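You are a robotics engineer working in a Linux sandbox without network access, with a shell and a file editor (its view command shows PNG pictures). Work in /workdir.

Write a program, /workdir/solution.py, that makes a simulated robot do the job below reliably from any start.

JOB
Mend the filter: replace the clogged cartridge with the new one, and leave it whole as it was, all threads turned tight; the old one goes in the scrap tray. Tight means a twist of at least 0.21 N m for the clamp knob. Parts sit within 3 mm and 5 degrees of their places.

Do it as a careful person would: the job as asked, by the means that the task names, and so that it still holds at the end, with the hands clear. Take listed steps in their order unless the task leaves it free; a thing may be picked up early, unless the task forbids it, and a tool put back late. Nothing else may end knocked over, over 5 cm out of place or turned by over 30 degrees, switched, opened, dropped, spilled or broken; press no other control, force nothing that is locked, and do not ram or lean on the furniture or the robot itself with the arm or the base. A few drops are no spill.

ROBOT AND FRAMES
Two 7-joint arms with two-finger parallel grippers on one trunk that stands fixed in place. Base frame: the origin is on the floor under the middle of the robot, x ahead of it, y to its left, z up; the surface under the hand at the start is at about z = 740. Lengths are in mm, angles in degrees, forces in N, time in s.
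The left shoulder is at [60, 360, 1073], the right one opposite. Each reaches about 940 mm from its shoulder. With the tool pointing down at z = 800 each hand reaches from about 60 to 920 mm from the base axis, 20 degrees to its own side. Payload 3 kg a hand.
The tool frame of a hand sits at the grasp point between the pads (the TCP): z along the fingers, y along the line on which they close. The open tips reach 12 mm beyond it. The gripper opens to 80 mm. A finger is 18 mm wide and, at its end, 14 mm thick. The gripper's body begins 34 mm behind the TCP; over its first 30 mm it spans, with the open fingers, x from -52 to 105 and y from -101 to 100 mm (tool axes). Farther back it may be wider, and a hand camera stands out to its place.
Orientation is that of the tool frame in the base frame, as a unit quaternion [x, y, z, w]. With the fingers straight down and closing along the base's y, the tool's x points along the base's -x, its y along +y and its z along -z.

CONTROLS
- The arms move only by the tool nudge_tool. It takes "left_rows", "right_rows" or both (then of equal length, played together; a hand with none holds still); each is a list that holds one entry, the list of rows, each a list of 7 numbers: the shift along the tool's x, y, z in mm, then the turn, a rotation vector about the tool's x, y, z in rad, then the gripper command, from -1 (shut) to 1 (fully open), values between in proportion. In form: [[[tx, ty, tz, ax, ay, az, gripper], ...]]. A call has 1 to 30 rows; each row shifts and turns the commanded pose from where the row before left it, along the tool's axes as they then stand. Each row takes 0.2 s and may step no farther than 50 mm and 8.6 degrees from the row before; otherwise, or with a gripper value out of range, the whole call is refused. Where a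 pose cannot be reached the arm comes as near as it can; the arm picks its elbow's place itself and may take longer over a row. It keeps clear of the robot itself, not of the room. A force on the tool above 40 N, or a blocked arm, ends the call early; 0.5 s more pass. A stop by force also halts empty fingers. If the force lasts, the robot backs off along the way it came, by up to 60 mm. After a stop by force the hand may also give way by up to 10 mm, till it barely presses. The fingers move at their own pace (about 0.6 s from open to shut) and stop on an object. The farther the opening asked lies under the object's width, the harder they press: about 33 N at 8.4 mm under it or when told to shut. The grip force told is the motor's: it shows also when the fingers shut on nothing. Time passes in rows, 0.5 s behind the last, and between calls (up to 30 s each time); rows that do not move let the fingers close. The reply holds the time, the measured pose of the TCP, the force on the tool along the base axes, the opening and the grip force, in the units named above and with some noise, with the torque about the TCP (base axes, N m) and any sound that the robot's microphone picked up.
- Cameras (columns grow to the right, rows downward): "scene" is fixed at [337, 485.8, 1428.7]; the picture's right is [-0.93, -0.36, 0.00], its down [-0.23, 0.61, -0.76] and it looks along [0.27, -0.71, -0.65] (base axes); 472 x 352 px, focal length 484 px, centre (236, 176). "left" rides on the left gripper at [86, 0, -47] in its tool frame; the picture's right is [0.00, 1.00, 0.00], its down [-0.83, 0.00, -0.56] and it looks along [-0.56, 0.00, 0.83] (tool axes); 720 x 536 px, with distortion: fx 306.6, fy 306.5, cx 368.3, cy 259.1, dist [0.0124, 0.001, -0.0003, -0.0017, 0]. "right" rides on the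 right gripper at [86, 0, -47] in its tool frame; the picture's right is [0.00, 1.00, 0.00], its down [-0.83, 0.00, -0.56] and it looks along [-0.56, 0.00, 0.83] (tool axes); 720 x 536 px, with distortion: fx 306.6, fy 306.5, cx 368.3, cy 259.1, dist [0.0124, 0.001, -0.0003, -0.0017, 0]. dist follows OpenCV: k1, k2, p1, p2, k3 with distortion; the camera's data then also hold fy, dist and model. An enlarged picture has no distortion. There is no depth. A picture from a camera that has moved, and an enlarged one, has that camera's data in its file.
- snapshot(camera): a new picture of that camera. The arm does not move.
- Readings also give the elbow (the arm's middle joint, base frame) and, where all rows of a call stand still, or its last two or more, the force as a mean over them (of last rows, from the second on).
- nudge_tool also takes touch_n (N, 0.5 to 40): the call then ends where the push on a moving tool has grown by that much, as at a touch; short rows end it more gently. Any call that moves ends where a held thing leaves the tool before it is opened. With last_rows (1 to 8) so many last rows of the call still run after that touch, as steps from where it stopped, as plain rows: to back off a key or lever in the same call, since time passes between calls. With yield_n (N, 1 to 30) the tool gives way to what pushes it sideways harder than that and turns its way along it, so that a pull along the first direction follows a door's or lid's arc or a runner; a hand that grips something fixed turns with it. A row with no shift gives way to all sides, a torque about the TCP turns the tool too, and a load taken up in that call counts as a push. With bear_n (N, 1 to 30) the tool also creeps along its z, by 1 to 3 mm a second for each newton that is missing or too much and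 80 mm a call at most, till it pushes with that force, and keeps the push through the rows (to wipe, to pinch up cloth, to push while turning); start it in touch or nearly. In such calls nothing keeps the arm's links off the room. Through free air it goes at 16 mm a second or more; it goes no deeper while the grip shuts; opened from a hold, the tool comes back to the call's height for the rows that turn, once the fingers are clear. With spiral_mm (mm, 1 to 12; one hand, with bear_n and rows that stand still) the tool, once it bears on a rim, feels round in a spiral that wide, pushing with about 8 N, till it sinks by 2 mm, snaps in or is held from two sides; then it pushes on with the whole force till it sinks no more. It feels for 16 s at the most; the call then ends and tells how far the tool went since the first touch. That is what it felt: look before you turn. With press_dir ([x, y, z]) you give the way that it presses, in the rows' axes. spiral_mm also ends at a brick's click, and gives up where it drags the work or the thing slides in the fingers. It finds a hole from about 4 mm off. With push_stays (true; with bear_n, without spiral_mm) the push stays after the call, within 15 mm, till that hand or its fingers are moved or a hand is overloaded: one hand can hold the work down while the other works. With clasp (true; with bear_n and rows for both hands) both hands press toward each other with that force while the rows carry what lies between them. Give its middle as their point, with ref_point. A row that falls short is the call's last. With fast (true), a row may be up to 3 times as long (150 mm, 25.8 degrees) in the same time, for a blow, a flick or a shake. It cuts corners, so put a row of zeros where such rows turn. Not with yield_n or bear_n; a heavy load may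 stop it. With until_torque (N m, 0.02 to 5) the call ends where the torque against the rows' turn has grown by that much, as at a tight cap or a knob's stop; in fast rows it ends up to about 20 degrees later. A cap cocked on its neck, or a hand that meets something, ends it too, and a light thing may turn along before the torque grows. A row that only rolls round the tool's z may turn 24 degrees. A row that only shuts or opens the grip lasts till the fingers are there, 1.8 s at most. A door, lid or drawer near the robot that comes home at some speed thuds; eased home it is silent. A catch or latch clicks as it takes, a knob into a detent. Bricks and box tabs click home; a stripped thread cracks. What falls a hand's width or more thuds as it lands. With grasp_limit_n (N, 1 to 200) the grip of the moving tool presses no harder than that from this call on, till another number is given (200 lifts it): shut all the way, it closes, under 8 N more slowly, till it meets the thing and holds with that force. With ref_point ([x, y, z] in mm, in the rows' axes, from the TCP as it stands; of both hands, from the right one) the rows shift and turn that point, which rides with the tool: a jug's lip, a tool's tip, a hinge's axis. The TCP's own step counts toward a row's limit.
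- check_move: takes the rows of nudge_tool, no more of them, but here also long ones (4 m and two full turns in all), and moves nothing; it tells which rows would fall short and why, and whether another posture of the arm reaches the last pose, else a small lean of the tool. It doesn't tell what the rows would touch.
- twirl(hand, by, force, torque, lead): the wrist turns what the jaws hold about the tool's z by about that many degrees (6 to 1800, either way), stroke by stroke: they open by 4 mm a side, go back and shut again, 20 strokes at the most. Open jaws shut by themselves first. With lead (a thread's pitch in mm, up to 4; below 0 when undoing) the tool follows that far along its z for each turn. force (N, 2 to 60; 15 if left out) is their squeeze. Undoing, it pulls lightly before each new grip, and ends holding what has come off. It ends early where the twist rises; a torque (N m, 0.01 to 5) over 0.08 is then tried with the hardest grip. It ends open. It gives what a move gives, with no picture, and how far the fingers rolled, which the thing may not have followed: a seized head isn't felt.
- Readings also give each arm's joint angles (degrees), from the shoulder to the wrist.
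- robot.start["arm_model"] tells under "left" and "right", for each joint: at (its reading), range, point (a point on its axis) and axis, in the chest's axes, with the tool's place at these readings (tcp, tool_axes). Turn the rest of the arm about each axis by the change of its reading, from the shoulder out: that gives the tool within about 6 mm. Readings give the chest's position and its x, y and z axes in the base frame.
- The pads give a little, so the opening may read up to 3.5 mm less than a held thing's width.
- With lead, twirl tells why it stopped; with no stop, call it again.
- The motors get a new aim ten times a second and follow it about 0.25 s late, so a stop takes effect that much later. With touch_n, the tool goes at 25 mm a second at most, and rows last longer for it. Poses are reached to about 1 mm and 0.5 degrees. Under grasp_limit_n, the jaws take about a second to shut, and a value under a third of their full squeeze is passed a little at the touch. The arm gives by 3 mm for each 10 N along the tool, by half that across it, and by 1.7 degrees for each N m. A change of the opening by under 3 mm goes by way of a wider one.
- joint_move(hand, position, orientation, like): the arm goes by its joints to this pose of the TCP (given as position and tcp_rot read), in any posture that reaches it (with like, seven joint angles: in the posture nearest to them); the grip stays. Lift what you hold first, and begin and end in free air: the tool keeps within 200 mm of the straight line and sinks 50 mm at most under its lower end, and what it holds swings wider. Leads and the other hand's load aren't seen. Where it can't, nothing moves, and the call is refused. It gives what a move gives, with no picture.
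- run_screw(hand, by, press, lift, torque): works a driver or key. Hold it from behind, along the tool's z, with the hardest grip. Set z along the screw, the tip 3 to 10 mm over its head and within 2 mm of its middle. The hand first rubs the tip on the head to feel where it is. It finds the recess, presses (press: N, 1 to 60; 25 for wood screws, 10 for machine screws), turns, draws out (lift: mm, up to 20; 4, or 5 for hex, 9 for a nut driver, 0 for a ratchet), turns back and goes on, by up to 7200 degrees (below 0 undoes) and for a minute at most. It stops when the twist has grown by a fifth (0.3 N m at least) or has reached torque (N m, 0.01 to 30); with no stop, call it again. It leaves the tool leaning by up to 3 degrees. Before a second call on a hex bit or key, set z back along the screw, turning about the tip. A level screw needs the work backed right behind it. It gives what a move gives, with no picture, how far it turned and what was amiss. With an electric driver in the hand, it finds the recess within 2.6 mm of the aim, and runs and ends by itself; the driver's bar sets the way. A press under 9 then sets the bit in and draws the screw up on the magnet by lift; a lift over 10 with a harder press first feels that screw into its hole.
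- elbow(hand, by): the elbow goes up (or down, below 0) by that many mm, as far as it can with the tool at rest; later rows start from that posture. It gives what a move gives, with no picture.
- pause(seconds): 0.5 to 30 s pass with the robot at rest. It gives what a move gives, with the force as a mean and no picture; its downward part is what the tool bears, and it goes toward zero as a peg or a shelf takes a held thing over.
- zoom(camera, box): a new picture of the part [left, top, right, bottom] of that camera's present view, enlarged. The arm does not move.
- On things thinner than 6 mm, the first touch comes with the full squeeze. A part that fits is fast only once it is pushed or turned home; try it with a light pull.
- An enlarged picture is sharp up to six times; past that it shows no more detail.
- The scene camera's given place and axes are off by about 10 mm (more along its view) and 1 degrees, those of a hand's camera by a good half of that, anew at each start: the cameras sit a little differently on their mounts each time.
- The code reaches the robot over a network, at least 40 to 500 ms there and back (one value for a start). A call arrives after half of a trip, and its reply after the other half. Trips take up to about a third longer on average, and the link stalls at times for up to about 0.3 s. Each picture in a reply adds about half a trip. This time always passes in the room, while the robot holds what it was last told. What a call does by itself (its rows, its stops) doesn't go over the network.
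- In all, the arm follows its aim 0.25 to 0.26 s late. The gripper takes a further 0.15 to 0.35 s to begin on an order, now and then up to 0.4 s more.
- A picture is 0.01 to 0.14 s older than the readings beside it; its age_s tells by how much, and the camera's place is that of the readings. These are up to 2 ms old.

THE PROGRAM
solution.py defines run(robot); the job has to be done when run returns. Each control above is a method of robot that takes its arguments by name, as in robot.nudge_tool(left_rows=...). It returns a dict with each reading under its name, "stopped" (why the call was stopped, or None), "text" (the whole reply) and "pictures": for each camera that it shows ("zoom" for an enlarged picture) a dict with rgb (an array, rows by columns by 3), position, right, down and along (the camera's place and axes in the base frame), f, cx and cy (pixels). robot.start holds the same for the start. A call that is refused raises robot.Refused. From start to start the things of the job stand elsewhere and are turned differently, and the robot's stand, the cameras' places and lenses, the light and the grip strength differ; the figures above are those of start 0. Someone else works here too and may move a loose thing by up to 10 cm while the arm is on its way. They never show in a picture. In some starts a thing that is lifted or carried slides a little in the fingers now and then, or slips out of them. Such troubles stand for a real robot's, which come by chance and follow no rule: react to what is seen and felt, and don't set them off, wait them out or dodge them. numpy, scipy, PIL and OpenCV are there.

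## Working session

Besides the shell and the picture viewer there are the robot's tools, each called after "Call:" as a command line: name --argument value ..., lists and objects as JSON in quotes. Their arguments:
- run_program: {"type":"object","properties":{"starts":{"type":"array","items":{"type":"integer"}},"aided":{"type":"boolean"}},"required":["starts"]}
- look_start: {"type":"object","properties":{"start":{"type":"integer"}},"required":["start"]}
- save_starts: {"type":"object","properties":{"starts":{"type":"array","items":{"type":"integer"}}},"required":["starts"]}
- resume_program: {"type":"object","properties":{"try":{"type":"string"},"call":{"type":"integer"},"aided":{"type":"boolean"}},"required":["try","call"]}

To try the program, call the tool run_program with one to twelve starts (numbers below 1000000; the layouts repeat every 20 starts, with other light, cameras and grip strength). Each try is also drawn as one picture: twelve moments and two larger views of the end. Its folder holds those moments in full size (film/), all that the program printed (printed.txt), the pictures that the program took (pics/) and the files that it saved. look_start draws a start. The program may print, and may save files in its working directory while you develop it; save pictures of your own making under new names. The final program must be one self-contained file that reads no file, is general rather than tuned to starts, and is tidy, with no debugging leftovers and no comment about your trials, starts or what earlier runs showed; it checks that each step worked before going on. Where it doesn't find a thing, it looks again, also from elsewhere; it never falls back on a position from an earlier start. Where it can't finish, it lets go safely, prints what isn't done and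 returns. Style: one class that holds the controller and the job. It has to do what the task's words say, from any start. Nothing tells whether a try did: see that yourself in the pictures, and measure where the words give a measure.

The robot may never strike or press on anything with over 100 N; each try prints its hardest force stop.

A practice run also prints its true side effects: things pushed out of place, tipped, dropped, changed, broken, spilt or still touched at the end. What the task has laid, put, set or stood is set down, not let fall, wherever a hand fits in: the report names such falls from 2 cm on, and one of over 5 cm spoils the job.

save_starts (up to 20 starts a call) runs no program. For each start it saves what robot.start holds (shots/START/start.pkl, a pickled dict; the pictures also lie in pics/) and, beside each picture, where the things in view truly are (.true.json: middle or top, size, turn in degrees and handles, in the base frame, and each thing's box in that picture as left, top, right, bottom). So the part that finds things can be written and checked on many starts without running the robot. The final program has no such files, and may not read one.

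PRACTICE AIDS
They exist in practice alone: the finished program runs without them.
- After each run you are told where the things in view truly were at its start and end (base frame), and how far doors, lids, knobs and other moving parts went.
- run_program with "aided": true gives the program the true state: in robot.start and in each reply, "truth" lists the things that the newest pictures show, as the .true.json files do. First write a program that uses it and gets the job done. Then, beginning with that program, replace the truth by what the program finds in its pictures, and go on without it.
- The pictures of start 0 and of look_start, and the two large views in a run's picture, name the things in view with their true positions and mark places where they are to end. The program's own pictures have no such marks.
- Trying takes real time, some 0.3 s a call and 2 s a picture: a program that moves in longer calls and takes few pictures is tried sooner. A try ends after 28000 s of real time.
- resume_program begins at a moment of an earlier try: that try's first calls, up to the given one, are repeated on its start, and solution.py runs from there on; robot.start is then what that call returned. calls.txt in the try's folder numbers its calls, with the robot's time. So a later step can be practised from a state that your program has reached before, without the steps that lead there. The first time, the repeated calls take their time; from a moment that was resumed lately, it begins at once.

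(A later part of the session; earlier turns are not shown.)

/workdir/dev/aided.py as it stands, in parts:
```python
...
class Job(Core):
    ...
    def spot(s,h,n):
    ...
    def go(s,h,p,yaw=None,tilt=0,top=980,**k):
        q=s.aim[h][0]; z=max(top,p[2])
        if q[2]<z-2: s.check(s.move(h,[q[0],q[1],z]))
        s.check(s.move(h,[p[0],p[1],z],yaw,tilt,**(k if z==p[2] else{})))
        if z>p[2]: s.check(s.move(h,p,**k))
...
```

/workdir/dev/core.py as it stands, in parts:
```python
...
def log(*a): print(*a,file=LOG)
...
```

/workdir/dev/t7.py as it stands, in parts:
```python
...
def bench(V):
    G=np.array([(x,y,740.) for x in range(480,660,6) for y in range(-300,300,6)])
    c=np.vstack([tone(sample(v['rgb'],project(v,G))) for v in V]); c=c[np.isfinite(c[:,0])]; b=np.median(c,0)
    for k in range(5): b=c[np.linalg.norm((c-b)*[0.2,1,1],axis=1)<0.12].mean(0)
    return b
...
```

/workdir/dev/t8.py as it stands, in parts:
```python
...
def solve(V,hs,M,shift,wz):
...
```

Create /workdir/dev/final.py:
```python
"""Mend the oil mist filter: swap its clogged cartridge for the new one.

Knob, hood, plate and cartridge come off the filter's rod one by one and go back in the
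opposite order. The filter stands loose, so one hand holds it while the other turns the knob.
Parts are found by their colours and measured by fitting their outlines to the pictures of
the hand cameras. Lengths are in mm, angles in degrees, forces in N, torques in N m.
"""

import itertools

import cv2
import numpy as np
from scipy import ndimage
from scipy.optimize import least_squares
from scipy.spatial.transform import Rotation

SIDE = {"left": 1, "right": -1}
UP = np.array([0.0, 0.0, 1.0])
TABLE = 740.0
REACH = 775.0                   # from the shoulder, with the fingers straight down
CLEAR = TABLE + 185.0           # fingertips and loads pass over the filter at this height
HIGH = TABLE + 295.0            # and over everything else at this one
PITCH, STROKE = 1.0, 240.0      # of the rod's thread, and of the wrist
TIGHT = 0.36
TRAY_HALF, TRAY_FLOOR, TRAY_RIM = 60.0, 4.0, 28.0

# Every part is round about its own z, which starts at its foot.
#   solids: (radius, from, to)         rims: sharp edges (radius, height[, depth of six lobes])
#   seat: its foot's height on the filter, entry: the height from which it is a close fit
#   grip: the TCP's height over its foot, width: what the jaws read on it
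CARTRIDGE = dict(solids=[(20.6, 0, 60)], rims=[(20.8, 0), (20.8, 55.6), (20.9, 60), (12, 60)],
                 seat=55, entry=70, grip=67, width=40.5)
PARTS = {
    "base": dict(solids=[(44.5, 0, 5), (19, 5, 39), (33, 39, 54), (25, 54, 56), (3, 56, 154)],
                 rims=[(44.6, 1), (44.6, 4.8), (32.7, 39), (33, 54), (25.2, 56), (2.8, 154)],
                 seat=0, width=65, colours=["grey"]),
    "old": dict(CARTRIDGE, colours=["brown", "grey"]),
    "new": dict(CARTRIDGE, colours=["grey"]),
    "plate": dict(solids=[(21.4, 0, 3.7), (9, 3.7, 22)],
                  rims=[(21.3, 0), (21.4, 3.7), (9, 4), (9, 22), (3.5, 22)],
                  seat=115, entry=159, grip=20, width=17.5, colours=["brass"]),
    "hood": dict(solids=[(29, 0, 88)], rims=[(29, 0), (29, 88), (3.6, 88)],
                 seat=55, entry=75, grip=73, width=57, colours=["blue"]),
    "knob": dict(solids=[(9, 0, 15), (15.2, 15, 27.5)],
                 rims=[(8.8, 0), (16.4, 15.5, 1), (16.5, 26.2, 1), (14.6, 28, 1)],
                 seat=143, entry=159, grip=24, width=32.5, colours=["black"]),
}
THREAD = 6.0                    # the loose knob rests this far over its seat

# Bounds on the logarithms of brightness, blue over red and green over both, less the bench's.
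COLOURS = {
    "bench": ((-0.8, -0.14, -0.06), (0.45, 0.16, 0.06)),
    "grey": ((-9, -0.5, -0.09), (9, -0.1, 0.06)),
    "black": ((-9, -0.5, -0.09), (-0.15, -0.06, 0.06)),
    "blue": ((-9, 0.2, -0.15), (9, 9, 0.15)),
    "brass": ((-9, -9, 0.08), (9, -0.5, 9)),
    "brown": ((-9, -9, -0.4), (-0.3, -0.4, 0.1)),
    "red": ((-1.0, -9, -9), (9, -0.45, -0.14)),
}

# Poses (x, y, z, yaw, tilt) of the left hand; those of the right are their mirror images.
REST = (420, 400, 1150, 0, 0)
LOOKOUTS = [(480, 170, 1120, 0, 0), (560, 60, 1070, 55, 0), (500, 130, 1090, -5, -25),
            (560, 230, 1080, -80, 15), (620, 120, 1060, -140, 0)]
HOLD_TILT = -82.0

CELL = 5.0
GRID = np.stack(np.meshgrid(np.arange(200, 1000, CELL), np.arange(-700, 700, CELL), [0.0],
                            indexing="ij"), axis=-1)[:, :, 0]


class FilterMender:
    """A step that goes wrong raises RuntimeError; the hands then let go and it is tried anew."""

    def __init__(self, robot):
        self.robot = robot
        self.state = robot.start
        self.aim = {hand: self.pose(hand) for hand in SIDE}
        self.opening = {hand: 80.0 for hand in SIDE}
        self.mounting = {hand: np.zeros(6) for hand in SIDE}
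        self.bench_tone = {hand: np.zeros(3) for hand in SIDE}
        self.bench = self.room = None   # maps: distance to the bench's edge, to foreign things
        self.tray = None                # its middle and axes
        self.things = {}                # name: foot and axes
        self.stack = []                 # the parts on the filter, from below
        self.hand = "left"              # the hand at work
        self.held = None                # name, foot and axes in the tool's frame
        self.helper = None              # the hand at the base and its way back
        self.tried_holds = []

    # ------------------------------------------------------------------ geometry

    @staticmethod
    def unit(vectors):
        return vectors / (np.linalg.norm(vectors, axis=-1, keepdims=True) + 1e-12)

    @staticmethod
    def level(bearing):
        """Level unit vectors at these bearings."""
        angle = np.radians(bearing)
        return np.stack([np.cos(angle), np.sin(angle), np.zeros_like(angle)], axis=-1)

    @staticmethod
    def turn(vector):
        return Rotation.from_rotvec(vector, degrees=True).as_matrix()

    @staticmethod
    def frame(yaw, tilt=0.0):
        """Tool axes: the fingers lean by tilt toward the bearing yaw, away from the camera."""
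        return Rotation.from_euler("ZY", [yaw, 180 - tilt], degrees=True).as_matrix()

    @staticmethod
    def angles(axes):
        return np.degrees([np.arctan2(-axes[0, 1], axes[1, 1]),
                           np.arctan2(-axes[2, 0], -axes[2, 2])])

    @staticmethod
    def azimuth(hand, point):
        return np.degrees(np.arctan2(point[1] - SIDE[hand] * 360, point[0] - 60))

    @staticmethod
    def reaches(hand, point):
        return np.hypot(point[0] - 60, point[1] - SIDE[hand] * 360) < REACH

    @staticmethod
    def other(hand):
        return "right" if hand == "left" else "left"

    def middle_yaw(self, hand, point, tilt=0.0):
        """The yaw at which the wrist is in the middle of its range."""
        return self.azimuth(hand, point) + SIDE[hand] * (120 if tilt < -60 else -45)

    # ------------------------------------------------------------------ arms

    def call(self, name, **arguments):
        try:
            reply = getattr(self.robot, name)(**arguments)
        except self.robot.Refused as refusal:
            raise RuntimeError(f"{name} was refused: {refusal}") from refusal
        if "left_position" in reply:
            self.state = reply
        return reply

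    def read(self, hand, name):
        return np.array(self.state[f"{hand}_{name}"], float)

    def pose(self, hand):
        axes = Rotation.from_quat(self.read(hand, "tcp_rot")).as_matrix()
        return self.read(hand, "position"), axes

    def play(self, hand, rows, **options):
        """Run rows of shift, turn and opening. Tell whether a touch or a twist ended them."""
        for first in range(0, len(rows), 30):
            batch = np.array(rows[first:first + 30], float)
            self.opening[hand] = batch[-1, 6]
            batch[:, 6] = np.clip(batch[:, 6] / 40 - 1, -1, 1)
            reply = self.call("nudge_tool", **{hand + "_rows": [batch.tolist()]}, **options)
            point, axes = self.aim[hand]
            for row in batch:
                point, axes = point + axes @ row[:3], axes @ self.turn(np.degrees(row[3:6]))
            self.aim[hand] = point, axes
            stopped, short = reply["stopped"], "out of reach" in reply["text"]
            if stopped or short or "bear_n" in options:
                self.aim[hand] = self.pose(hand)
            if short:
                raise RuntimeError(f"the {hand} hand can't reach")
            if stopped and "as was asked" not in stopped:
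                raise RuntimeError(f"the {hand} hand was stopped: {stopped}")
            if stopped:
                return True
        return False

    def waypoints(self, hand, start, end, step, turn):
        """Poses (x, y, z, yaw, tilt) from start to end that keep the wrist within its range."""
        ends = np.array([start, end], float)
        for pose in ends:
            middle = self.middle_yaw(hand, pose, pose[4])
            pose[3] = middle + (pose[3] - middle + 180) % 360 - 180
        way = ends[1] - ends[0]
        count = max(np.linalg.norm(way[:3]) / step, np.linalg.norm(way[3:]) / turn)
        return np.linspace(*ends, int(count) + 2)[1:]

    def rows(self, hand, poses):
        (point, axes), rows = self.aim[hand], []
        for pose in poses:
            turned = self.frame(*pose[3:])
            rows.append(np.r_[axes.T @ (pose[:3] - point),
                              Rotation.from_matrix(axes.T @ turned).as_rotvec(),
                              self.opening[hand]])
            point, axes = pose[:3], turned
        return rows

    def aimed(self, hand):
        return np.r_[self.aim[hand][0], self.angles(self.aim[hand][1])]

    def move(self, hand, pose, step=40.0, **options):
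        """Go straight to a point or a pose. Tell whether a touch ended the move."""
        if np.linalg.norm(self.aim[hand][0] - self.pose(hand)[0]) > 7:
            self.aim[hand] = self.pose(hand)
        start = self.aimed(hand)
        poses = self.waypoints(hand, start, np.r_[pose, start[len(pose):]], step, 7.5)
        return self.play(hand, self.rows(hand, [*poses, poses[-1], poses[-1]]), **options)

    def feel(self, hand, pose, step=5.0):
        """Move slowly where nothing ought to be in the way."""
        if self.move(hand, pose, step, touch_n=4):
            raise RuntimeError(f"something is in the {hand} hand's way")

    def over(self, hand, height):
        return np.r_[self.aim[hand][0][:2], height]

    def settle(self, hand, point, tolerance=0.35):
        """Correct the aim till the tool truly stands over the point."""
        for _ in range(5):
            error = point - self.pose(hand)[0]
            if np.hypot(*error[:2]) < tolerance:
                break
            self.move(hand, self.aim[hand][0] + error * [0.8, 0.8, 0.5], step=3)

    def jaws(self, hand, opening):
        self.play(hand, [np.r_[np.zeros(6), min(opening, 80)]])

    def grip(self, hand, name):
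        self.jaws(hand, 0)
        if abs(self.read(hand, "width") - PARTS[name]["width"]) > 4:
            raise RuntimeError(f"the {hand} hand missed the {name}")

    def roll(self, angle, step, opening=0.0, lead=0.0):
        """Rows that turn the tool about its z, clockwise as seen from behind."""
        count = int(np.ceil(abs(angle) / step))
        return [[0, 0, lead * angle / 360 / count, 0, 0, np.radians(angle / count), opening]] * count

    def go_high(self, hand, pose):
        """Go to one of the poses over the whole bench."""
        pose = np.array(pose) * [1, SIDE[hand], 1, SIDE[hand], 1]
        if self.aim[hand][0][2] < HIGH:
            self.move(hand, self.over(hand, HIGH + 25))
        if np.abs(self.aimed(hand) - pose).max() > 5:
            self.move(hand, pose)

    def work_with(self, hand):
        self.go_high(self.other(hand), REST)
        self.hand = hand

    def travel(self, point, yaw):
        """Rise, and cross to above the point at the lowest height that clears everything."""
        hand, step = self.hand, 20 if self.held else 40
        start, body = self.aimed(hand), self.body(self.read(hand, "width"))
        lowest = CLEAR + max(12, self.held[1][2] if self.held else 0)
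        for height in np.arange(max(lowest, start[2]), 1250, 20):
            way = self.waypoints(hand, [*start[:2], height, *start[3:]],
                                 [*point[:2], height, yaw, 0], 30, 20)
            if all(self.clearance(body, pose) > 8 for pose in way[:-1]):
                break
        if height > start[2] + 1:
            self.move(hand, self.over(hand, height), step)
        self.move(hand, [*point[:2], height, yaw, 0], step)
        if height > lowest + 1:
            self.move(hand, self.over(hand, lowest), step)

    # ------------------------------------------------------------------ pictures

    def snap(self, hand):
        picture = self.call("snapshot", camera=hand)["pictures"][hand]
        axes = np.c_[picture["right"], picture["down"], picture["along"]]
        # OpenCV puts the middles of pixels on whole numbers.
        lens = np.array([[picture["f"], 0, picture["cx"] - 0.5],
                         [0, picture.get("fy", picture["f"]), picture["cy"] - 0.5], [0, 0, 1]])
        return dict(hand=hand, tool=self.pose(hand), width=self.read(hand, "width"),
                    eye=np.array(picture["position"], float),
                    axes=Rotation.from_matrix(axes).as_matrix(), lens=lens,
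                    dist=np.array(picture.get("dist", np.zeros(5)), float),
                    rgb=np.array(picture["rgb"], np.uint8))

    def develop(self, shot):
        """A view from the camera's true place: no distortion, and the gripper blanked out."""
        mounting, lens, rgb = self.mounting[shot["hand"]], shot["lens"], shot["rgb"]
        view = dict(hand=shot["hand"], lens=lens, eye=shot["eye"] + shot["axes"] @ mounting[:3],
                    axes=shot["axes"] @ self.turn(mounting[3:]))
        pieces = [[(x, y, -33) for x in (-22, 22) for y in (-101, 101)]]
        for side, corners in itertools.product((-1, 1), (
                [(0, 13), (16, 13), (0, -11), (24, -11)],
                [(5, -11), (24, -11), (18, -34), (46, -34)])):
            pieces.append([(x, side * (shot["width"] / 2 + out), z)
                           for x in (-10.5, 10.5) for out, z in corners])
        gripper = np.zeros(rgb.shape[:2], np.uint8)
        for piece in pieces:
            pixels = self.project(view, shot["tool"][0] + piece @ shot["tool"][1].T)
            cv2.fillConvexPoly(gripper, cv2.convexHull(pixels.astype(np.int32)), 1)
        red, green, blue = cv2.split(np.log(np.float32(cv2.medianBlur(rgb, 5)) + 8))
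        images = dict(rgb=cv2.GaussianBlur(np.float32(rgb), (0, 0), 0.7),
                      tone=cv2.merge([(red + green + blue) / 3, blue - red,
                                      green - (red + blue) / 2]))
        maps = cv2.initUndistortRectifyMap(lens, shot["dist"], None, lens, rgb.shape[1::-1],
                                           cv2.CV_32FC1)
        for key, image in images.items():
            view[key] = cv2.remap(image, *maps, cv2.INTER_LINEAR, borderValue=(np.nan,) * 3)
            view[key][gripper > 0] = np.nan
        return view

    def look(self, hand):
        """Take a view; what the hand holds is measured in it."""
        view = self.develop(self.snap(hand))
        if self.held and hand == self.hand:
            self.measure_load(view)
        return view

    @staticmethod
    def project(view, points):
        seen = (points - view["eye"]) @ view["axes"]
        flat = seen[..., :2] / np.maximum(seen[..., 2:], 1e-3)
        return flat * view["lens"].diagonal()[:2] + view["lens"][:2, 2]

    @staticmethod
    def sample(image, pixels):
        """The image's values at these places; NaN outside it."""
        flat = np.clip(pixels.reshape(-1, 2), -9, 9999).astype(np.float32)
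        block = np.pad(flat, ((0, 1000 - len(flat) % 1000), (0, 0))).reshape(-1, 1000, 2)
        values = cv2.remap(image, block, None, cv2.INTER_LINEAR, borderValue=(np.nan,) * 3)
        return values.reshape(-1, 3)[:len(flat)].reshape(*pixels.shape[:-1], 3)

    def votes(self, views, points, colours):
        """For each point: in how many views it has one of the colours, and in how many it shows."""
        hits, shown = np.zeros((2, *points.shape[:-1]))
        for view in views:
            tone = self.sample(view["tone"], self.project(view, points))
            tone -= self.bench_tone[view["hand"]]
            hits += np.any([((tone > COLOURS[colour][0]) & (tone < COLOURS[colour][1])).all(-1)
                            for colour in colours], axis=0)
            shown += np.isfinite(tone[..., 0])
        return hits, shown

    def calibrate(self, shots):
        """Find how the cameras truly sit: rays to the same feature have to meet."""
        sift = cv2.SIFT_create(2500, contrastThreshold=0.015, enable_precise_upscale=True)
        features = {}
        for index, shot in enumerate(shots):
            keys, marks = sift.detectAndCompute(cv2.cvtColor(shot["rgb"], cv2.COLOR_RGB2GRAY), None)
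            if len(keys) > 10:
                pixels = np.array([[key.pt] for key in keys])
                flat = cv2.undistortPoints(pixels, shot["lens"], shot["dist"])[:, 0]
                features[index] = (self.unit(np.c_[flat, np.ones(len(flat))]),
                                   np.sqrt(marks / marks.sum(1, keepdims=True)))
        pairs, rays = [], []
        for i, j in itertools.combinations(features, 2):
            likeness = features[i][1] @ features[j][1].T
            match = likeness.argmax(1)
            second, best = np.partition(likeness, -2, axis=1)[:, -2:].T
            sure = (likeness.argmax(0)[match] == np.arange(len(match))) & (1 - best < 0.7 * (1 - second))
            pairs += [(i, j)] * sure.sum()
            rays += list(np.stack([features[i][0][sure], features[j][0][match[sure]]], axis=1))
        if len(pairs) < 200:
            raise RuntimeError("the pictures show too little to calibrate the cameras")
        pairs, rays = np.array(pairs), np.array(rays)
        camera = [list(SIDE).index(shot["hand"]) for shot in shots]
        eyes, axes = (np.array([shot[key] for shot in shots]) for key in ("eye", "axes"))

        def misses(mountings):
            """By how many pixels the rays miss each other, and whether at a likely distance."""
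            each = mountings.reshape(2, 6)[camera]
            eye = eyes + np.einsum("nij,nj->ni", axes, each[:, :3])
            a, b = np.einsum("nkij,nkj->kni", (axes @ self.turn(each[:, 3:]))[pairs], rays)
            line, normal = eye[pairs[:, 1]] - eye[pairs[:, 0]], np.cross(a, b)
            across = np.array([np.cross(line, a), np.cross(line, b)])
            depth = (across * normal).sum(2) / ((normal ** 2).sum(1) + 1e-12)
            miss = (line * normal).sum(1) / np.sqrt((across ** 2).sum((0, 2)) + 1e-12)
            return miss * shots[0]["lens"][0, 0], ((depth > 120) & (depth < 1200)).all(0)

        mountings = np.zeros(12)
        for gate in (12, 4, 1.5, 1):
            miss, likely = misses(mountings)
            used = likely & (np.abs(miss) < gate)
            if used.sum() < 150:
                raise RuntimeError("the pictures don't agree")
            mountings = least_squares(lambda x, used=used: misses(x)[0][used], mountings,
                                      loss="cauchy", f_scale=gate / 4).x
        self.mounting = dict(zip(SIDE, mountings.reshape(2, 6)))

    # ------------------------------------------------------------------ outlines

    def outline(self, name, foot, axes, eye):
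        """Points along a part's rims and flanks as seen from the eye, with their tangents."""
        x, y, _ = (eye - foot) @ axes
        points, tangents = [], []
        for radius, height, *lobes in PARTS[name]["rims"]:
            bearings = np.linspace(0, 360, max(16, int(radius * np.pi)), endpoint=False)
            radii = radius + sum(lobes) * np.cos(np.radians(6 * bearings))
            rim = radii[:, None] * self.level(bearings) + height * UP
            points.append(rim)
            tangents.append(self.unit(np.roll(rim, -1, 0) - np.roll(rim, 1, 0)))
        for radius, low, high in PARTS[name]["solids"][:1 if name == "knob" else None]:
            if np.hypot(x, y) > radius:
                heights = np.arange(low + 1, high, 2)[:, None]
                for side in (-1, 1):
                    bearing = np.arctan2(y, x) + side * np.arccos(radius / np.hypot(x, y))
                    points.append(radius * self.level(np.degrees(bearing)) + heights * UP)
                    tangents.append(np.tile(UP, (len(heights), 1)))
        return foot + np.vstack(points) @ axes.T, np.vstack(tangents) @ axes.T

    @staticmethod
    def hidden(points, eye, things):
        behind = np.zeros(len(points), bool)
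        for name, (foot, axes) in things.items():
            start, ray = (points - foot) @ axes, (eye - points) @ axes + 1e-9
            nearest = -(start * ray)[:, :2].sum(1) / (ray[:, :2] ** 2).sum(1)
            for radius, low, high in PARTS[name]["solids"]:
                faces = (np.array([[low + 0.3], [high - 0.3]]) - start[:, 2]) / ray[:, 2]
                enter, leave = np.sort(np.clip(faces, 0, 1), axis=0)
                passing = start + np.clip(nearest, enter, leave)[:, None] * ray
                behind |= (leave > enter) & (np.hypot(*passing[:, :2].T) < radius - 0.3)
        return behind

    def edges(self, view, group, moves, pivot, reach):
        """Across each visible outline point: the pixels that each move shifts it by, and the
        picture's contrast at each pixel within reach."""
        points, tangents = map(np.vstack, zip(*[self.outline(name, *pose, view["eye"])
                                                for name, pose in group.items()]))
        pixels = self.project(view, points)
        shown = np.isfinite(self.sample(view["rgb"], pixels)[:, 0])
        shown &= ~self.hidden(points, view["eye"], {**self.things, **group})
        points, tangents, pixels = points[shown], tangents[shown], pixels[shown]
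        along = self.unit(self.project(view, points + 0.1 * tangents) - pixels)
        across = along[:, ::-1] * [1, -1]
        shifts = moves[:, None, :3] + np.cross(np.radians(moves[:, None, 3:]), points - pivot)
        slopes = ((self.project(view, points + shifts / 100) - pixels) * across).sum(2).T * 100
        lines = pixels[:, None] + np.arange(-reach - 1, reach + 2)[:, None] * across[:, None]
        lines = np.mean([self.sample(view["rgb"], lines + k * along[:, None])
                         for k in range(-2, 3)], axis=0)
        light = np.nansum(lines, axis=(1, 2)) / (np.isfinite(lines).sum((1, 2)) + 1) + 10
        contrast = np.linalg.norm(lines[:, 2:] - lines[:, :-2], axis=2) / light[:, None]
        return slopes, np.nan_to_num(contrast)

    @staticmethod
    def moves(shift=(0, 0, 0), turn=(0, 0, 0), axes=np.eye(3)):
        """The ways in which a fit may shift and turn a thing, each as far as it may go."""
        both = np.diag([*shift, *turn]) @ np.kron(np.eye(2), axes.T)
        return both[both.any(axis=1)]

    def fit(self, views, group, moves):
        """Move a group of parts till their outlines lie on edges: first the best of a grid of
        moves, then least squares. Give the group and the share of its outline that is borne out."""
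        foot, axes = next(iter(group.values()))
        pivot, amounts = foot + 20 * axes[:, 2], np.zeros(len(moves))

        def moved():
            shift, turn = (amounts @ moves)[:3], self.turn((amounts @ moves)[3:])
            return {name: (pivot + shift + turn @ (foot - pivot), turn @ axes)
                    for name, (foot, axes) in group.items()}

        def measure(reach):
            slopes, contrast = map(np.vstack, zip(*[
                self.edges(view, moved(), moves, pivot + (amounts @ moves)[:3], reach)
                for view in views]))
            peaks = contrast == ndimage.maximum_filter1d(contrast, 3, axis=1)
            return slopes, contrast, peaks * contrast / (contrast + 0.12)

        count = {1: 41, 2: 31, 3: 15}.get(len(moves), 7)
        grid = np.array(list(itertools.product(np.linspace(-1, 1, count), repeat=len(moves))))
        slopes = measure(1)[0]
        for span in (1.0, 0.3):
            if len(slopes) < 30:
                return group, 0.0
            size = span * np.percentile(np.linalg.norm(slopes, axis=1), 80)
            reach, slack = int(min(1.3 * size + 4, 120)), max(1.5, 2 * size / count)
            slopes, _, peaks = measure(reach)
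            near = np.arange(-int(slack), int(slack) + 1)[None] / slack
            field = np.maximum(ndimage.grey_dilation(peaks, structure=-0.7 * near ** 2), 0)
            field = np.pad(field - field.mean(1, keepdims=True), ((0, 0), (1, 1)))
            some = np.arange(0, len(slopes), len(slopes) // 700 + 1)
            offsets = np.rint(span * grid @ slopes[some].T).astype(int)
            score = field[some, np.clip(offsets + reach + 1, 0, 2 * reach + 2)].sum(1)
            score -= 0.02 * len(some) * ((amounts + span * grid) ** 2).sum(1)
            amounts = amounts + span * grid[score.argmax()]
        for slack in (1.5, 0.8, 0.6):
            slopes, contrast, peaks = measure(4)
            if len(slopes) < 30:
                return group, 0.0
            each = np.arange(len(slopes))
            best = (peaks[:, 1:-1] / (1 + np.arange(-3, 4) ** 2 / 4)).argmax(1) + 1
            before, top, after = (contrast[each, best + k] for k in (-1, 0, 1))
            bend = np.minimum(before - 2 * top + after, -1e-6)
            offsets = best - 4 + np.clip((before - after) / (2 * bend), -0.5, 0.5)
            change = np.zeros(len(moves))
            for _ in range(5):
                weights = peaks[each, best] ** 2 / (1 + ((offsets - slopes @ change) / slack) ** 2)
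                change = np.linalg.solve((slopes.T * weights) @ slopes + 4 * np.eye(len(moves)),
                                         (slopes.T * weights) @ offsets - 4 * amounts)
            amounts = amounts + change
        borne_out = (np.abs(offsets - slopes @ change) < 1.2) & (peaks[each, best] > 0.4)
        return moved(), borne_out.mean()

    def insides(self, group):
        """Points within the most telling part of a group, and its colours."""
        name = "hood" if "hood" in group else next(iter(group))
        points = [0.7 * radius * self.level(bearing) + (low + share * (high - low)) * UP
                  for radius, low, high in PARTS[name]["solids"][:3]
                  for share in (0.2, 0.8) for bearing in np.arange(0, 360, 60) + 50 * share]
        return group[name][0] + np.array(points) @ group[name][1].T, PARTS[name]["colours"]

    def match(self, views, group, moves):
        """Fit a group and check its colours. Give the group, and its merit or 0 if it isn't there."""
        if list(group) == ["knob"]:
            foot, axes = group["knob"]
            moves = np.vstack([moves, self.moves(turn=(0, 0, 12), axes=axes)])
            fits = [self.fit(views, {"knob": (foot, axes @ self.turn(spin * UP))}, moves)
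                    for spin in (0, 20, 40)]
            group, share = max(fits, key=lambda fit: fit[1])
        else:
            group, share = self.fit(views, group, moves)
        hits, shown = self.votes(views, *self.insides(group))
        coloured = hits.sum() / max(shown.sum(), 4)
        return group, share * coloured if share > 0.42 and coloured > 0.55 else 0.0

    # ------------------------------------------------------------------ finding things

    def floor(self, point):
        """The height on which a thing stands at this point."""
        inside = self.tray and np.abs((point - self.tray[0]) @ self.tray[1])[:2].max() < TRAY_HALF
        return TABLE + (TRAY_FLOOR if inside else 0)

    def detect(self, views, group):
        """Search the bench for a group that is given standing at x = y = 0. Give it with its merit."""
        inside, colours = self.insides(group)
        radius = max(solid[0] for name in group for solid in PARTS[name]["solids"])
        around = (radius + 15) * self.level(np.arange(0, 360, 30)) + TABLE * UP
        open_cells = self.bench > -70
        for name, (foot, _) in self.things.items():
            if name not in group and foot[2] < TABLE + 50:
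                open_cells &= np.hypot(*(GRID - foot)[..., :2].T).T > 25
        score = np.zeros(open_cells.shape)
        for points, hues, weight in ((inside, colours, 1.0), (around, ["bench", "red"], 0.5)):
            hits, shown = self.votes(views, GRID[open_cells][:, None] + points, hues)
            score[open_cells] += weight * hits.sum(1) / (shown.sum(1) + len(points) / 2)
        score = ndimage.gaussian_filter(score, 0.7)
        peaks = (score == ndimage.maximum_filter(score, 7)) & (score > 0.45)
        found = [(group, 0.0)]
        for cell in GRID[peaks][np.argsort(-score[peaks])[:6]]:
            place = cell + (self.floor(cell) - TABLE) * UP
            there = {name: (foot + place, axes) for name, (foot, axes) in group.items()}
            found.append(self.match(views, there, self.moves((14, 14, 0))))
        return max(found, key=lambda candidate: candidate[1])

    def locate(self, name, views):
        """Find a part in the views, where it was or else anywhere. Tell whether it shows."""
        names = ["base", *self.stack] if name == "base" or name in self.stack else [name]
        group = {each: self.things[each] for each in names}
        found, merit = self.match(views, group, self.moves((10, 10, 0)))
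        if not merit:
            shift = TABLE * UP - group[names[0]][0]
            found, merit = self.detect(views, {each: (foot + shift, np.eye(3))
                                               for each, (foot, _) in group.items()})
        if merit:
            self.things.update(found)
        return merit > 0

    def locate_tray(self, views):
        hits, shown = self.votes(views, GRID + (TABLE + TRAY_RIM - 4) * UP, ["red"])
        red = ndimage.binary_closing((hits > shown / 2) & (self.bench > -90), iterations=2)
        labels, count = ndimage.label(ndimage.binary_opening(red))
        for label in range(1, count + 1):
            middle, sides, turn = cv2.minAreaRect(np.float32(GRID[labels == label][:, :2]))
            if np.abs(np.array(sides) + CELL - 2 * TRAY_HALF).max() < 22:
                self.tray = np.r_[middle, TABLE], self.turn(turn * UP)
                return True
        return False

    def search(self, name):
        """Look over the bench from one lookout after another till the thing shows."""
        for hand in (self.hand, self.other(self.hand)):
            self.work_with(hand)
            for lookout in LOOKOUTS:
                self.go_high(hand, lookout)
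                views = [self.look(hand)]
                if self.locate_tray(views) if name == "tray" else self.locate(name, views):
                    return
        raise RuntimeError(f"the {name} is nowhere to be seen")

    def on_rod(self, name, view, height):
        """Tell whether a part sits on the filter at this height, and note where."""
        place = self.things["base"][0] + height * UP
        group, merit = self.match([view], {name: (place, np.eye(3))}, self.moves((3, 3, 4)))
        there = merit > 0 and np.abs(group[name][0] - place).max() < 2.5
        if there:
            self.things[name] = np.r_[group[name][0][:2], place[2]], group[name][1]
        return there

    def measure_load(self, view):
        """Measure where the held part sits in the fingers, in which it may have slid."""
        name, foot, axes = self.held
        point, tool = self.pose(self.hand)
        group = {name: (point + tool @ foot, tool @ axes)}
        group, _ = self.fit([view], group, self.moves((0, 0, 28)))
        group, merit = self.match([view], group, self.moves((4, 3, 5), axes=tool))
        if not merit:
            raise RuntimeError(f"the {name} doesn't sit in the fingers as it should")
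        self.things.update(group)
        self.held = name, tool.T @ (group[name][0] - point), tool.T @ group[name][1]

    def survey(self):
        """Calibrate the cameras, find the filter, the cartridge and the tray, and map the bench."""
        shots = []
        for hand in SIDE:
            self.go_high(hand, REST)
        for hand in SIDE:
            self.work_with(hand)
            for lookout in LOOKOUTS:
                self.go_high(hand, lookout)
                shots.append(self.snap(hand))
        self.calibrate(shots)
        views = [self.develop(shot) for shot in shots]
        self.map_bench(views)
        self.stack, self.things = ["old", "plate", "hood", "knob"], {}
        for names in (["base", *self.stack], ["new"]):
            self.things.update({name: ((TABLE + (PARTS[name]["seat"] if name != "new" else 0)) * UP,
                                       np.eye(3)) for name in names})
            if not any(self.locate(names[0], some) for some in (views, views[5:], views[:5])):
                self.search(names[0])
        if not self.locate_tray(views):
            self.search("tray")
        self.map_room()

    # ------------------------------------------------------------------ room to move

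    @staticmethod
    def distances(cells):
        """Distance to the edge of a region, negative outside it."""
        return CELL * (ndimage.distance_transform_edt(cells) - ndimage.distance_transform_edt(~cells))

    @staticmethod
    def on_map(distances, points):
        index = np.rint((points[..., :2] - GRID[0, 0, :2]) / CELL).astype(int)
        index = np.clip(index, 0, np.array(distances.shape) - 1)
        return distances[index[..., 0], index[..., 1]]

    def map_bench(self, views):
        """Learn the bench's colour in each camera, and map where the bench lies bare."""
        top = GRID + TABLE * UP
        ahead = top[(np.abs(GRID[..., 0] - 570) < 90) & (np.abs(GRID[..., 1]) < 300)]
        for hand in SIDE:
            tones = np.vstack([self.sample(view["tone"], self.project(view, ahead))
                               for view in views if view["hand"] == hand])
            tones = tones[np.isfinite(tones[:, 0])]
            tone = np.median(tones, axis=0)
            for _ in range(5):
                unlike = np.linalg.norm((tones - tone) * [0.2, 1, 1], axis=1)
                tone = tones[unlike <= max(0.12, unlike.min())].mean(0)
            self.bench_tone[hand] = tone
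        hits, shown = self.votes(views, top, ["bench"])
        bare = ndimage.binary_closing((hits >= 2) & (hits > 0.3 * shown), iterations=2)
        labels, _ = ndimage.label(ndimage.binary_opening(bare, iterations=3))
        self.bench = self.distances(labels == np.bincount(labels.ravel(), labels.ravel() > 0).argmax())

    def map_room(self):
        """Add to the bench the places of the job's things, and the open air before it."""
        bare = (self.bench > 0) | (np.abs((GRID - self.tray[0]) @ self.tray[1])[..., :2].max(2) < 80)
        for name in ("base", "new"):
            away = np.linalg.norm((GRID - self.things[name][0])[..., :2], axis=2)
            bare |= away < PARTS[name]["solids"][0][0] + 15
        bare = ndimage.binary_closing(bare, iterations=2)
        hull = np.zeros(bare.shape, np.uint8)
        cv2.fillConvexPoly(hull, cv2.convexHull(cv2.findNonZero(np.uint8(bare))), 1)
        front = hull.argmax(0)
        near = hull.any(0) & (front < np.median(front[hull.any(0)]) + 12)
        before = near & (np.arange(len(hull))[:, None] < front + 5)
        self.bench, self.room = self.distances(bare), self.distances(bare | before)

    def body(self, opening):
        """Balls (x, y, z, radius) in the tool's frame that stand for the hand and the wrist."""
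        balls = [(x, side * (opening / 2 + out), z, 0) for x in (-9, 9) for side in (-1, 1)
                 for out, z in ((0, 12), (14, 12), (22, -10), (40, -34))]
        for box in ([(-22, 22), (-101, 101), (-34, -34)], [(-32, 32), (-101, 101), (-112, -64)],
                    [(-53, -53), (-45, 45), (-89, -51)], [(73, 109), (-14, 14), (-80, -54)]):
            sides = [np.linspace(low, high, int((high - low) / 17 + 1.9)) for low, high in box]
            balls += [(*corner, 0) for corner in itertools.product(*sides)]
        return np.array(balls + [(0, 0, -125, 45), (0, 0, -165, 48), (0, 0, -207, 55)])

    def clearance(self, body, pose, ignore=()):
        """The least distance from a body at this pose to the things on and about the bench."""
        points = pose[:3] + body[:, :3] @ self.frame(*pose[3:]).T
        rim = self.level(np.arange(0, 360, 9))
        rim = self.tray[0] + 54 * (rim / np.abs(rim).max(1, keepdims=True)) @ self.tray[1].T
        posts = [(x, y, 7, TABLE + TRAY_RIM) for x, y, _ in rim]
        for name, (foot, axes) in self.things.items():
            if name not in ignore and not (self.held and name == self.held[0]):
                rise, lean = abs(axes[2, 2]), np.hypot(*axes[:2, 2])
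                for radius, low, high in PARTS[name]["solids"]:
                    x, y, z = foot + axes[:, 2] * (low + high) / 2
                    posts.append((x, y, np.hypot(radius, lean * (high - low) / 2),
                                  z + rise * (high - low) / 2 + lean * radius))
        posts = np.array(posts)
        beside = np.linalg.norm(points[:, None, :2] - posts[:, :2], axis=2) - posts[:, 2]
        known = np.maximum(beside, points[:, 2:] - posts[:, 3]).min(1)
        # Tall foreign things stand back from the edges of their feet and their tables.
        foreign = self.on_map(self.room, points) + np.clip((points[:, 2] - TABLE) / 3, 0, 60)
        return (np.minimum(known, np.maximum(foreign, points[:, 2] - HIGH + 20)) - body[:, 3]).min()

    def best_yaw(self, hand, point, name):
        """The yaw with most room for a grip on the part at this point, and that room."""
        body, ignore = self.body(PARTS[name]["width"] + 18), [name]
        if np.hypot(*(point - self.things["base"][0])[:2]) < 10:
            ignore += ["base", *self.stack]
        yaws = self.middle_yaw(hand, point) + np.arange(-135, 136, 15)
        room = np.array([self.clearance(body, np.r_[point, yaw, 0], ignore) for yaw in yaws])
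        best = np.argmax(np.minimum(room, 30) - 0.03 * np.abs(yaws))
        return yaws[best], room[best]

    def free_spot(self, name, hands):
        """A roomy place near the filter that these hands reach."""
        base, cells = self.things["base"][0], GRID[::3, ::3].reshape(-1, 3)
        room = np.minimum(self.on_map(self.bench, cells),
                          np.abs((cells - self.tray[0]) @ self.tray[1])[:, :2].max(1) - TRAY_HALF)
        for each, (foot, _) in self.things.items():
            if each != name:
                away = np.hypot(*(cells - foot)[:, :2].T) - PARTS[each]["solids"][0][0]
                room = np.minimum(room, away)
        room -= max(solid[0] for solid in PARTS[name]["solids"])
        merit = np.minimum(room, 60) - 0.12 * np.hypot(*(cells - base)[:, :2].T)
        usable = (room > 20) & np.all([self.reaches(hand, cells.T + [[15], [0], [0]])
                                       for hand in hands], axis=0)
        if not usable.any():
            raise RuntimeError(f"there is no room to put the {name} down")
        spots = cells[usable][np.argsort(-merit[usable])[:25]] + TABLE * UP
        gaps = [self.best_yaw(self.hand, spot + PARTS[name]["grip"] * UP, name)[1] for spot in spots]
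        return spots[np.argmax(np.sort(merit[usable])[::-1][:25] + 2 * np.minimum(gaps, 25))]

    # ------------------------------------------------------------------ moving parts

    def take(self, name, goal=None):
        """Pick a part up, if possible with a hand that also reaches the goal."""
        part = PARTS[name]
        for _ in range(5):
            foot = self.things[name][0]
            hand = max(SIDE, key=lambda hand: (
                self.reaches(hand, foot), goal is None or self.reaches(hand, goal),
                hand == self.hand))
            self.work_with(hand)
            self.opening[hand] = min(80, part["width"] + 18)
            self.travel(foot, self.best_yaw(hand, foot + part["grip"] * UP, name)[0])
            if not self.locate(name, [self.look(hand)]):
                self.search(name)
            elif np.linalg.norm(self.things[name][0] - foot) < 12:
                break
        else:
            raise RuntimeError(f"the {name} isn't where it seemed to be")
        point = self.things[name][0] + part["grip"] * UP
        self.move(hand, np.r_[point[:2], self.aim[hand][0][2]])
        self.feel(hand, point)
        found, merit = self.match([self.look(hand)], {name: self.things[name]}, self.moves((5, 5, 0)))
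        if not merit:
            raise RuntimeError(f"the {name} isn't between the fingers")
        foot, axes = found[name]
        self.settle(hand, foot + part["grip"] * UP, 0.6)
        self.grip(hand, name)
        point, tool = self.pose(hand)
        if name in self.stack:
            if self.move(hand, self.over(hand, point[2] + 8), 1.5, touch_n=3):
                self.move(hand, self.over(hand, point[2]), 2)
                raise RuntimeError(f"the {name} is stuck")
            self.stack.remove(name)
        self.held = name, tool.T @ (foot - point), tool.T @ axes
        self.move(hand, self.over(hand, CLEAR + part["grip"]), 12)
        self.look(hand)

    def load_offset(self):
        """From the foot of the held part to the TCP."""
        return -self.pose(self.hand)[1] @ self.held[1]

    def release(self, view_from=True):
        name, self.held = self.held[0], None
        self.jaws(self.hand, PARTS[name]["width"] + 16)
        self.move(self.hand, self.over(self.hand, CLEAR + 12), 12)

    def put(self, spot):
        """Set the held part down, and see that it stands."""
        hand, name = self.hand, self.held[0]
        self.travel(spot, self.best_yaw(hand, spot + PARTS[name]["grip"] * UP, name)[0])
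        height = spot[2] + self.load_offset()[2]
        if not self.move(hand, self.over(hand, height + 7), 5, touch_n=3):
            self.move(hand, self.over(hand, height - 5), 1.5, touch_n=3)
        self.look(hand)
        foot, axes = self.things[name]
        if abs(foot[2] - spot[2]) > 5:
            raise RuntimeError(f"the {name} didn't get down")
        self.things[name] = np.r_[foot[:2], spot[2]], axes
        self.release()
        if not self.locate(name, [self.look(hand)]):
            raise RuntimeError(f"the {name} doesn't stand where it was put")

    def park(self):
        """Set the held part down where it can be fetched for the filter again."""
        base = self.things["base"][0]
        hands = {self.hand} if self.reaches(self.hand, base) else SIDE
        self.put(self.free_spot(self.held[0], hands))

    def fetch(self, name, goal):
        """Take a part for a goal, passing it over the bench if no one hand reaches both."""
        self.take(name, goal)
        if not self.reaches(self.hand, goal):
            self.put(self.free_spot(name, SIDE))
            self.take(name, goal)

    def rest_height(self, name):
        return PARTS[name]["seat"] + (THREAD if name == "knob" else 0)

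    def thread_on(self):
        """Lower the held part over the rod till it rests, feeling about if it catches."""
        hand, name = self.hand, self.held[0]
        for _ in range(4):
            base = self.things["base"][0]
            self.travel(base, self.best_yaw(hand, base + CLEAR * UP - TABLE * UP, name)[0])
            if not self.locate("base", [self.look(hand)]):
                raise RuntimeError("the filter isn't where it was")
            if np.linalg.norm(self.things["base"][0] - base) < 12:
                break
        entry = self.things["base"][0] + PARTS[name]["entry"] * UP + self.load_offset()
        self.settle(hand, np.r_[entry[:2], self.pose(hand)[0][2]], 0.7)
        self.feel(hand, self.over(hand, entry[2]))
        for aside in ((0, 0), (0, 0), (1, 0), (-1, 0), (0, 1), (0, -1),
                      (1.5, 1.5), (-1.5, 1.5), (-1.5, -1.5), (1.5, -1.5)):
            if not self.locate("base", [self.look(hand)]):
                raise RuntimeError("the filter isn't where it was")
            foot = self.things["base"][0] + self.load_offset()
            entry = foot + PARTS[name]["entry"] * UP + self.aim[hand][1] @ [*aside, 0]
            if np.hypot(*(entry - self.pose(hand)[0])[:2]) > 5:
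                raise RuntimeError("the filter has been moved")
            self.settle(hand, entry)
            seat = foot[2] + self.rest_height(name)
            self.move(hand, self.over(hand, seat - 4), 1.5, touch_n=3)
            if self.pose(hand)[0][2] < seat + 2.5:
                return
            self.move(hand, self.over(hand, entry[2]), 3)
        raise RuntimeError(f"the {name} doesn't go onto the rod")

    # ------------------------------------------------------------------ the thread

    def hold_poses(self, bearing):
        """The poses by which a level hand comes in at this bearing to the ring of the base."""
        ahead = self.level(bearing)
        ring = self.things["base"][0] + 54 * UP - 8 * ahead
        return [np.r_[ring - back * ahead + up * UP, bearing + 180, HOLD_TILT]
                for back, up in ((50, 270), (50, 70), (20, 20), (0, 0))]

    def plan_hold(self):
        """Choose the hand and the bearing with most room that the arms can reach."""
        base, plans = self.things["base"][0], []
        body = np.vstack([self.body(80), [(88, 0, -207, 68)]])
        for hand, aside in itertools.product(SIDE, range(25, 96, 5)):
            if self.reaches(self.other(hand), base):
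                bearing = self.azimuth(hand, base) - SIDE[hand] * aside
                room = min(self.clearance(body, pose, ["base", *self.stack])
                           for pose in self.hold_poses(bearing)[1:])
                failed = sum(hand == h and abs(bearing - b) < 12 for h, b in self.tried_holds)
                plans.append((min(room, 15) - 0.1 * abs(aside - 60) - 10 * failed, hand, bearing))
        for _, hand, bearing in sorted(plans, reverse=True):
            poses = [self.aimed(hand)]
            for pose in self.hold_poses(bearing):
                poses += list(self.waypoints(hand, poses[-1], pose, 100, 15))
            rows = [[*map(float, row[:6]), 1.0] for row in self.rows(hand, poses[1:])]
            if "short" not in self.call("check_move", **{hand + "_rows": [rows]})["text"]:
                return hand, bearing
        raise RuntimeError("neither hand can get at the base")

    def hold_base(self):
        """Grip the base from the side, and bring the other hand's open fingers round the knob."""
        for hand in SIDE:
            self.go_high(hand, REST)
        helper, bearing = self.plan_hold()
        self.tried_holds.append((helper, bearing))
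        self.hand, self.opening[helper] = self.other(helper), 80
        above, before = self.hold_poses(bearing)[:2]
        self.move(helper, above)
        self.helper = helper, [above]
        self.feel(helper, before)
        self.helper = helper, [before, above]
        base = self.things["base"][0]
        if not self.locate("base", [self.look(helper)]):
            raise RuntimeError("the filter isn't where it was")
        if np.linalg.norm(self.things["base"][0] - base) > 8:
            raise RuntimeError("the filter has been moved")
        near, ring = self.hold_poses(bearing)[2:]
        self.feel(helper, near)
        self.feel(helper, ring, 3)
        self.settle(helper, ring[:3], 0.6)
        self.grip(helper, "base")
        self.tried_holds.pop()

    def reach_knob(self, way):
        """Put the open fingers round the knob, with the wrist wound back for a stroke that way."""
        hand, places = self.hand, []
        yaw = self.middle_yaw(hand, self.things["knob"][0]) + way * STROKE / 2
        self.opening[hand] = 40
        self.travel(self.things["knob"][0], yaw - way * 180)
        # Seen from opposite sides, what is left of the camera's error cancels.
        for side in (yaw - way * 180, yaw):
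            self.move(hand, [*self.aim[hand][0], side])
            if not self.locate("base", [self.look(hand)]):
                raise RuntimeError("the knob doesn't show")
            places.append(self.things["knob"][0])
        point = np.mean(places, axis=0) + PARTS["knob"]["grip"] * UP
        self.settle(hand, np.r_[point[:2], self.pose(hand)[0][2]], 0.7)
        self.feel(hand, self.over(hand, point[2]), 3)
        self.settle(hand, point)
        self.grip(hand, "knob")

    def regrip(self, angle):
        self.play(self.hand, [[0] * 6 + [40], *self.roll(angle, 23.9, 40), [0] * 7])
        if abs(self.read(self.hand, "width") - PARTS["knob"]["width"]) > 4:
            raise RuntimeError("the fingers lost the knob")

    def knob_caught(self, point):
        """Pull lightly on the knob and go back to the point. Tell whether the thread holds it."""
        caught = self.move(self.hand, self.over(self.hand, point[2] + 4), 1, touch_n=3)
        self.move(self.hand, point, 2)
        return caught

    def twist(self):
        """The mean torque about the vertical on the working hand."""
        return np.mean([self.call("pause", seconds=0.5)[self.hand + "_torque"][2] for _ in range(4)])

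    def leave_knob(self, height):
        """Let go of knob and base, and see that the knob sits at this height."""
        self.jaws(self.hand, 40)
        self.move(self.hand, self.over(self.hand, CLEAR + 20), 8)
        view = self.look(self.hand)
        there = self.locate("base", [view]) and self.on_rod("knob", view, height)
        self.free_base()
        if not there:
            raise RuntimeError("the knob isn't at the height where it should be")

    def free_base(self):
        hand, way = self.helper
        self.go_high(self.other(hand), REST)
        self.jaws(hand, 80)
        for pose, step in zip(way, (10, 25)):
            self.move(hand, pose, step)
        self.helper = None
        self.go_high(hand, REST)

    # ------------------------------------------------------------------ the steps

    def unscrew(self):
        """Turn the knob off its thread and leave it resting on the rod."""
        self.hold_base()
        self.reach_knob(-1)
        top = TABLE + self.rest_height("knob") + PARTS["knob"]["grip"]
        for stroke in range(1, 22):
            lead = PITCH if self.aim[self.hand][0][2] < top else 0
            self.play(self.hand, self.roll(-STROKE, 23.9, lead=lead))
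            if (stroke % 4 == 0 or not lead) and not self.knob_caught(self.aim[self.hand][0]):
                return self.leave_knob(self.rest_height("knob"))
            self.regrip(STROKE)
        raise RuntimeError("the knob doesn't come off its thread")

    def remove(self, name):
        """Take a part off the filter and stand it on the bench."""
        if name in self.stack:
            self.take(name)
            self.park()

    def scrap(self):
        """Stand the clogged cartridge in the tray."""
        self.fetch("old", self.tray[0])
        for _ in range(3):
            middle = self.tray[0]
            point = middle + (TRAY_FLOOR + PARTS["old"]["grip"]) * UP
            self.travel(middle, self.best_yaw(self.hand, point, "old")[0])
            if not self.locate_tray([self.look(self.hand)]):
                self.park()
                self.search("tray")
                raise RuntimeError("the tray has been moved")
            if np.linalg.norm(self.tray[0] - middle) < 15:
                break
        self.put(self.tray[0] + TRAY_FLOOR * UP)
        if np.linalg.norm(self.things["old"][0] - self.tray[0]) > 35:
            raise RuntimeError("the clogged cartridge isn't in the tray")

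    def mount(self, name):
        """Put a part on the filter and see that it sits."""
        if name not in self.stack:
            self.fetch(name, self.things["base"][0])
            self.thread_on()
            self.release()
            view = self.look(self.hand)
            if not (self.locate("base", [view]) and self.on_rod(name, view, self.rest_height(name))):
                raise RuntimeError(f"the {name} doesn't sit on the filter")
            self.stack.append(name)

    def tighten(self):
        """Start the knob on its thread, run it down and turn it tight."""
        self.hold_base()
        self.reach_knob(1)
        hand, caught = self.hand, False
        for _ in range(21):
            point = self.aim[hand][0]
            if caught:
                seated = self.play(hand, self.roll(STROKE, 12, lead=PITCH), until_torque=0.12)
            else:
                seated = self.play(hand, self.roll(STROKE, 12), bear_n=5, until_torque=0.12)
                caught = seated or self.knob_caught(point - PITCH * STROKE / 360 * UP)
            yaw = self.middle_yaw(hand, point) + STROKE / 2
            self.regrip(-60 * round((yaw - self.aimed(hand)[3] + 60) % 360 / 60 - 1))
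            if seated and self.wring():
                return self.leave_knob(PARTS["knob"]["seat"])
        raise RuntimeError("the knob doesn't get tight")

    def wring(self):
        """Turn the seated knob on in small steps. Tell whether it got tight."""
        turned = 0
        while turned < 120:
            twist = self.twist()
            if twist > TIGHT:
                return True
            step = np.clip((TIGHT - twist) * 50, 3, 10)
            self.play(self.hand, self.roll(step, 3))
            turned += step
        self.regrip(-120)
        return False

    def let_go(self):
        """After a mishap: leave nothing in the hands, and get them clear of the work."""
        self.call("pause", seconds=1.5)
        hand = self.hand
        self.aim[hand] = self.pose(hand)
        if self.held and self.read(hand, "width") > PARTS[self.held[0]]["width"] - 5:
            self.park()
        self.held = None
        self.jaws(hand, 40 if self.helper else self.read(hand, "width") + 16 * (self.opening[hand] == 0))
        if self.aim[hand][0][2] < CLEAR + 12:
            self.move(hand, self.over(hand, CLEAR + 12), 10)
        if self.helper:
            self.free_base()

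    def attempt(self, step, *arguments):
        for tries_left in range(5, -1, -1):
            try:
                return step(*arguments)
            except RuntimeError:
                self.let_go()
                if not tries_left:
                    raise

    def run(self):
        steps = [("finding the things", self.survey), ("undoing the knob", self.unscrew),
                 *[(f"taking off the {name}", self.remove, name) for name in ("knob", "hood", "plate")],
                 ("scrapping the clogged cartridge", self.scrap),
                 ("fitting the new cartridge", self.mount, "new"),
                 *[(f"putting back the {name}", self.mount, name) for name in ("plate", "hood", "knob")],
                 ("tightening the knob", self.tighten)]
        for index, (_, step, *arguments) in enumerate(steps):
            try:
                self.attempt(step, *arguments)
            except RuntimeError as trouble:
                print(f"Gave up: {trouble}. Not done: {', '.join(left[0] for left in steps[index:])}.")
                return
        print("The filter is mended.")


def run(robot):
    FilterMender(robot).run()
```

```text
New file created successfully at /workdir/dev/final.py
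```

```bash
cd /workdir; grep -h -o "'stopped[^']*'" runs/01[456]*/log.txt | sed -E 's/[0-9.]+/N/g' | sort | uniq -c; grep -h -o "check_move.*" runs/*/printed.txt | head -3; grep -l -i "fall short\|would fall" runs/*/printed.txt runs/*/log.txt; grep -h -i -A3 "fall short\|would fall" runs/*/printed.txt | cut -c1-300 | head -12; head -5 runs/016_start18/calls.txt | cut -c1-200
```

```text
      1 'stopped in row N (left hand): the arm was blocked (hand on something outside); the commanded pose is now the m'
     20 'stopped in row N (left hand): the force on the tool changed by as much as was asked; the commanded pose now l'
     33 'stopped in row N (left hand): the force on the tool changed by as much as was asked; the commanded pose now li'
      1 'stopped in row N (left hand): the force on the tool passed its limit at N N (the readings are from after the stop) (hand on the other arm); the comma'
     15 'stopped in row N (right hand): the force on the tool changed by as much as was asked; the commanded pose now '
     14 'stopped in row N (right hand): the force on the tool changed by as much as was asked; the commanded pose now l'
      2 'stopped in row N (right hand): the held thing left the tool; the commanded pose is now the measured one'
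      1 'stopped in row N (right hand): the torque grew by the amount asked; the commanded pose is now the measured one'
1 2.4 s nudge_tool
2 3.8 s nudge_tool
3 6.5 s nudge_tool
4 6.9 s snapshot
5 10.2 s nudge_tool
```

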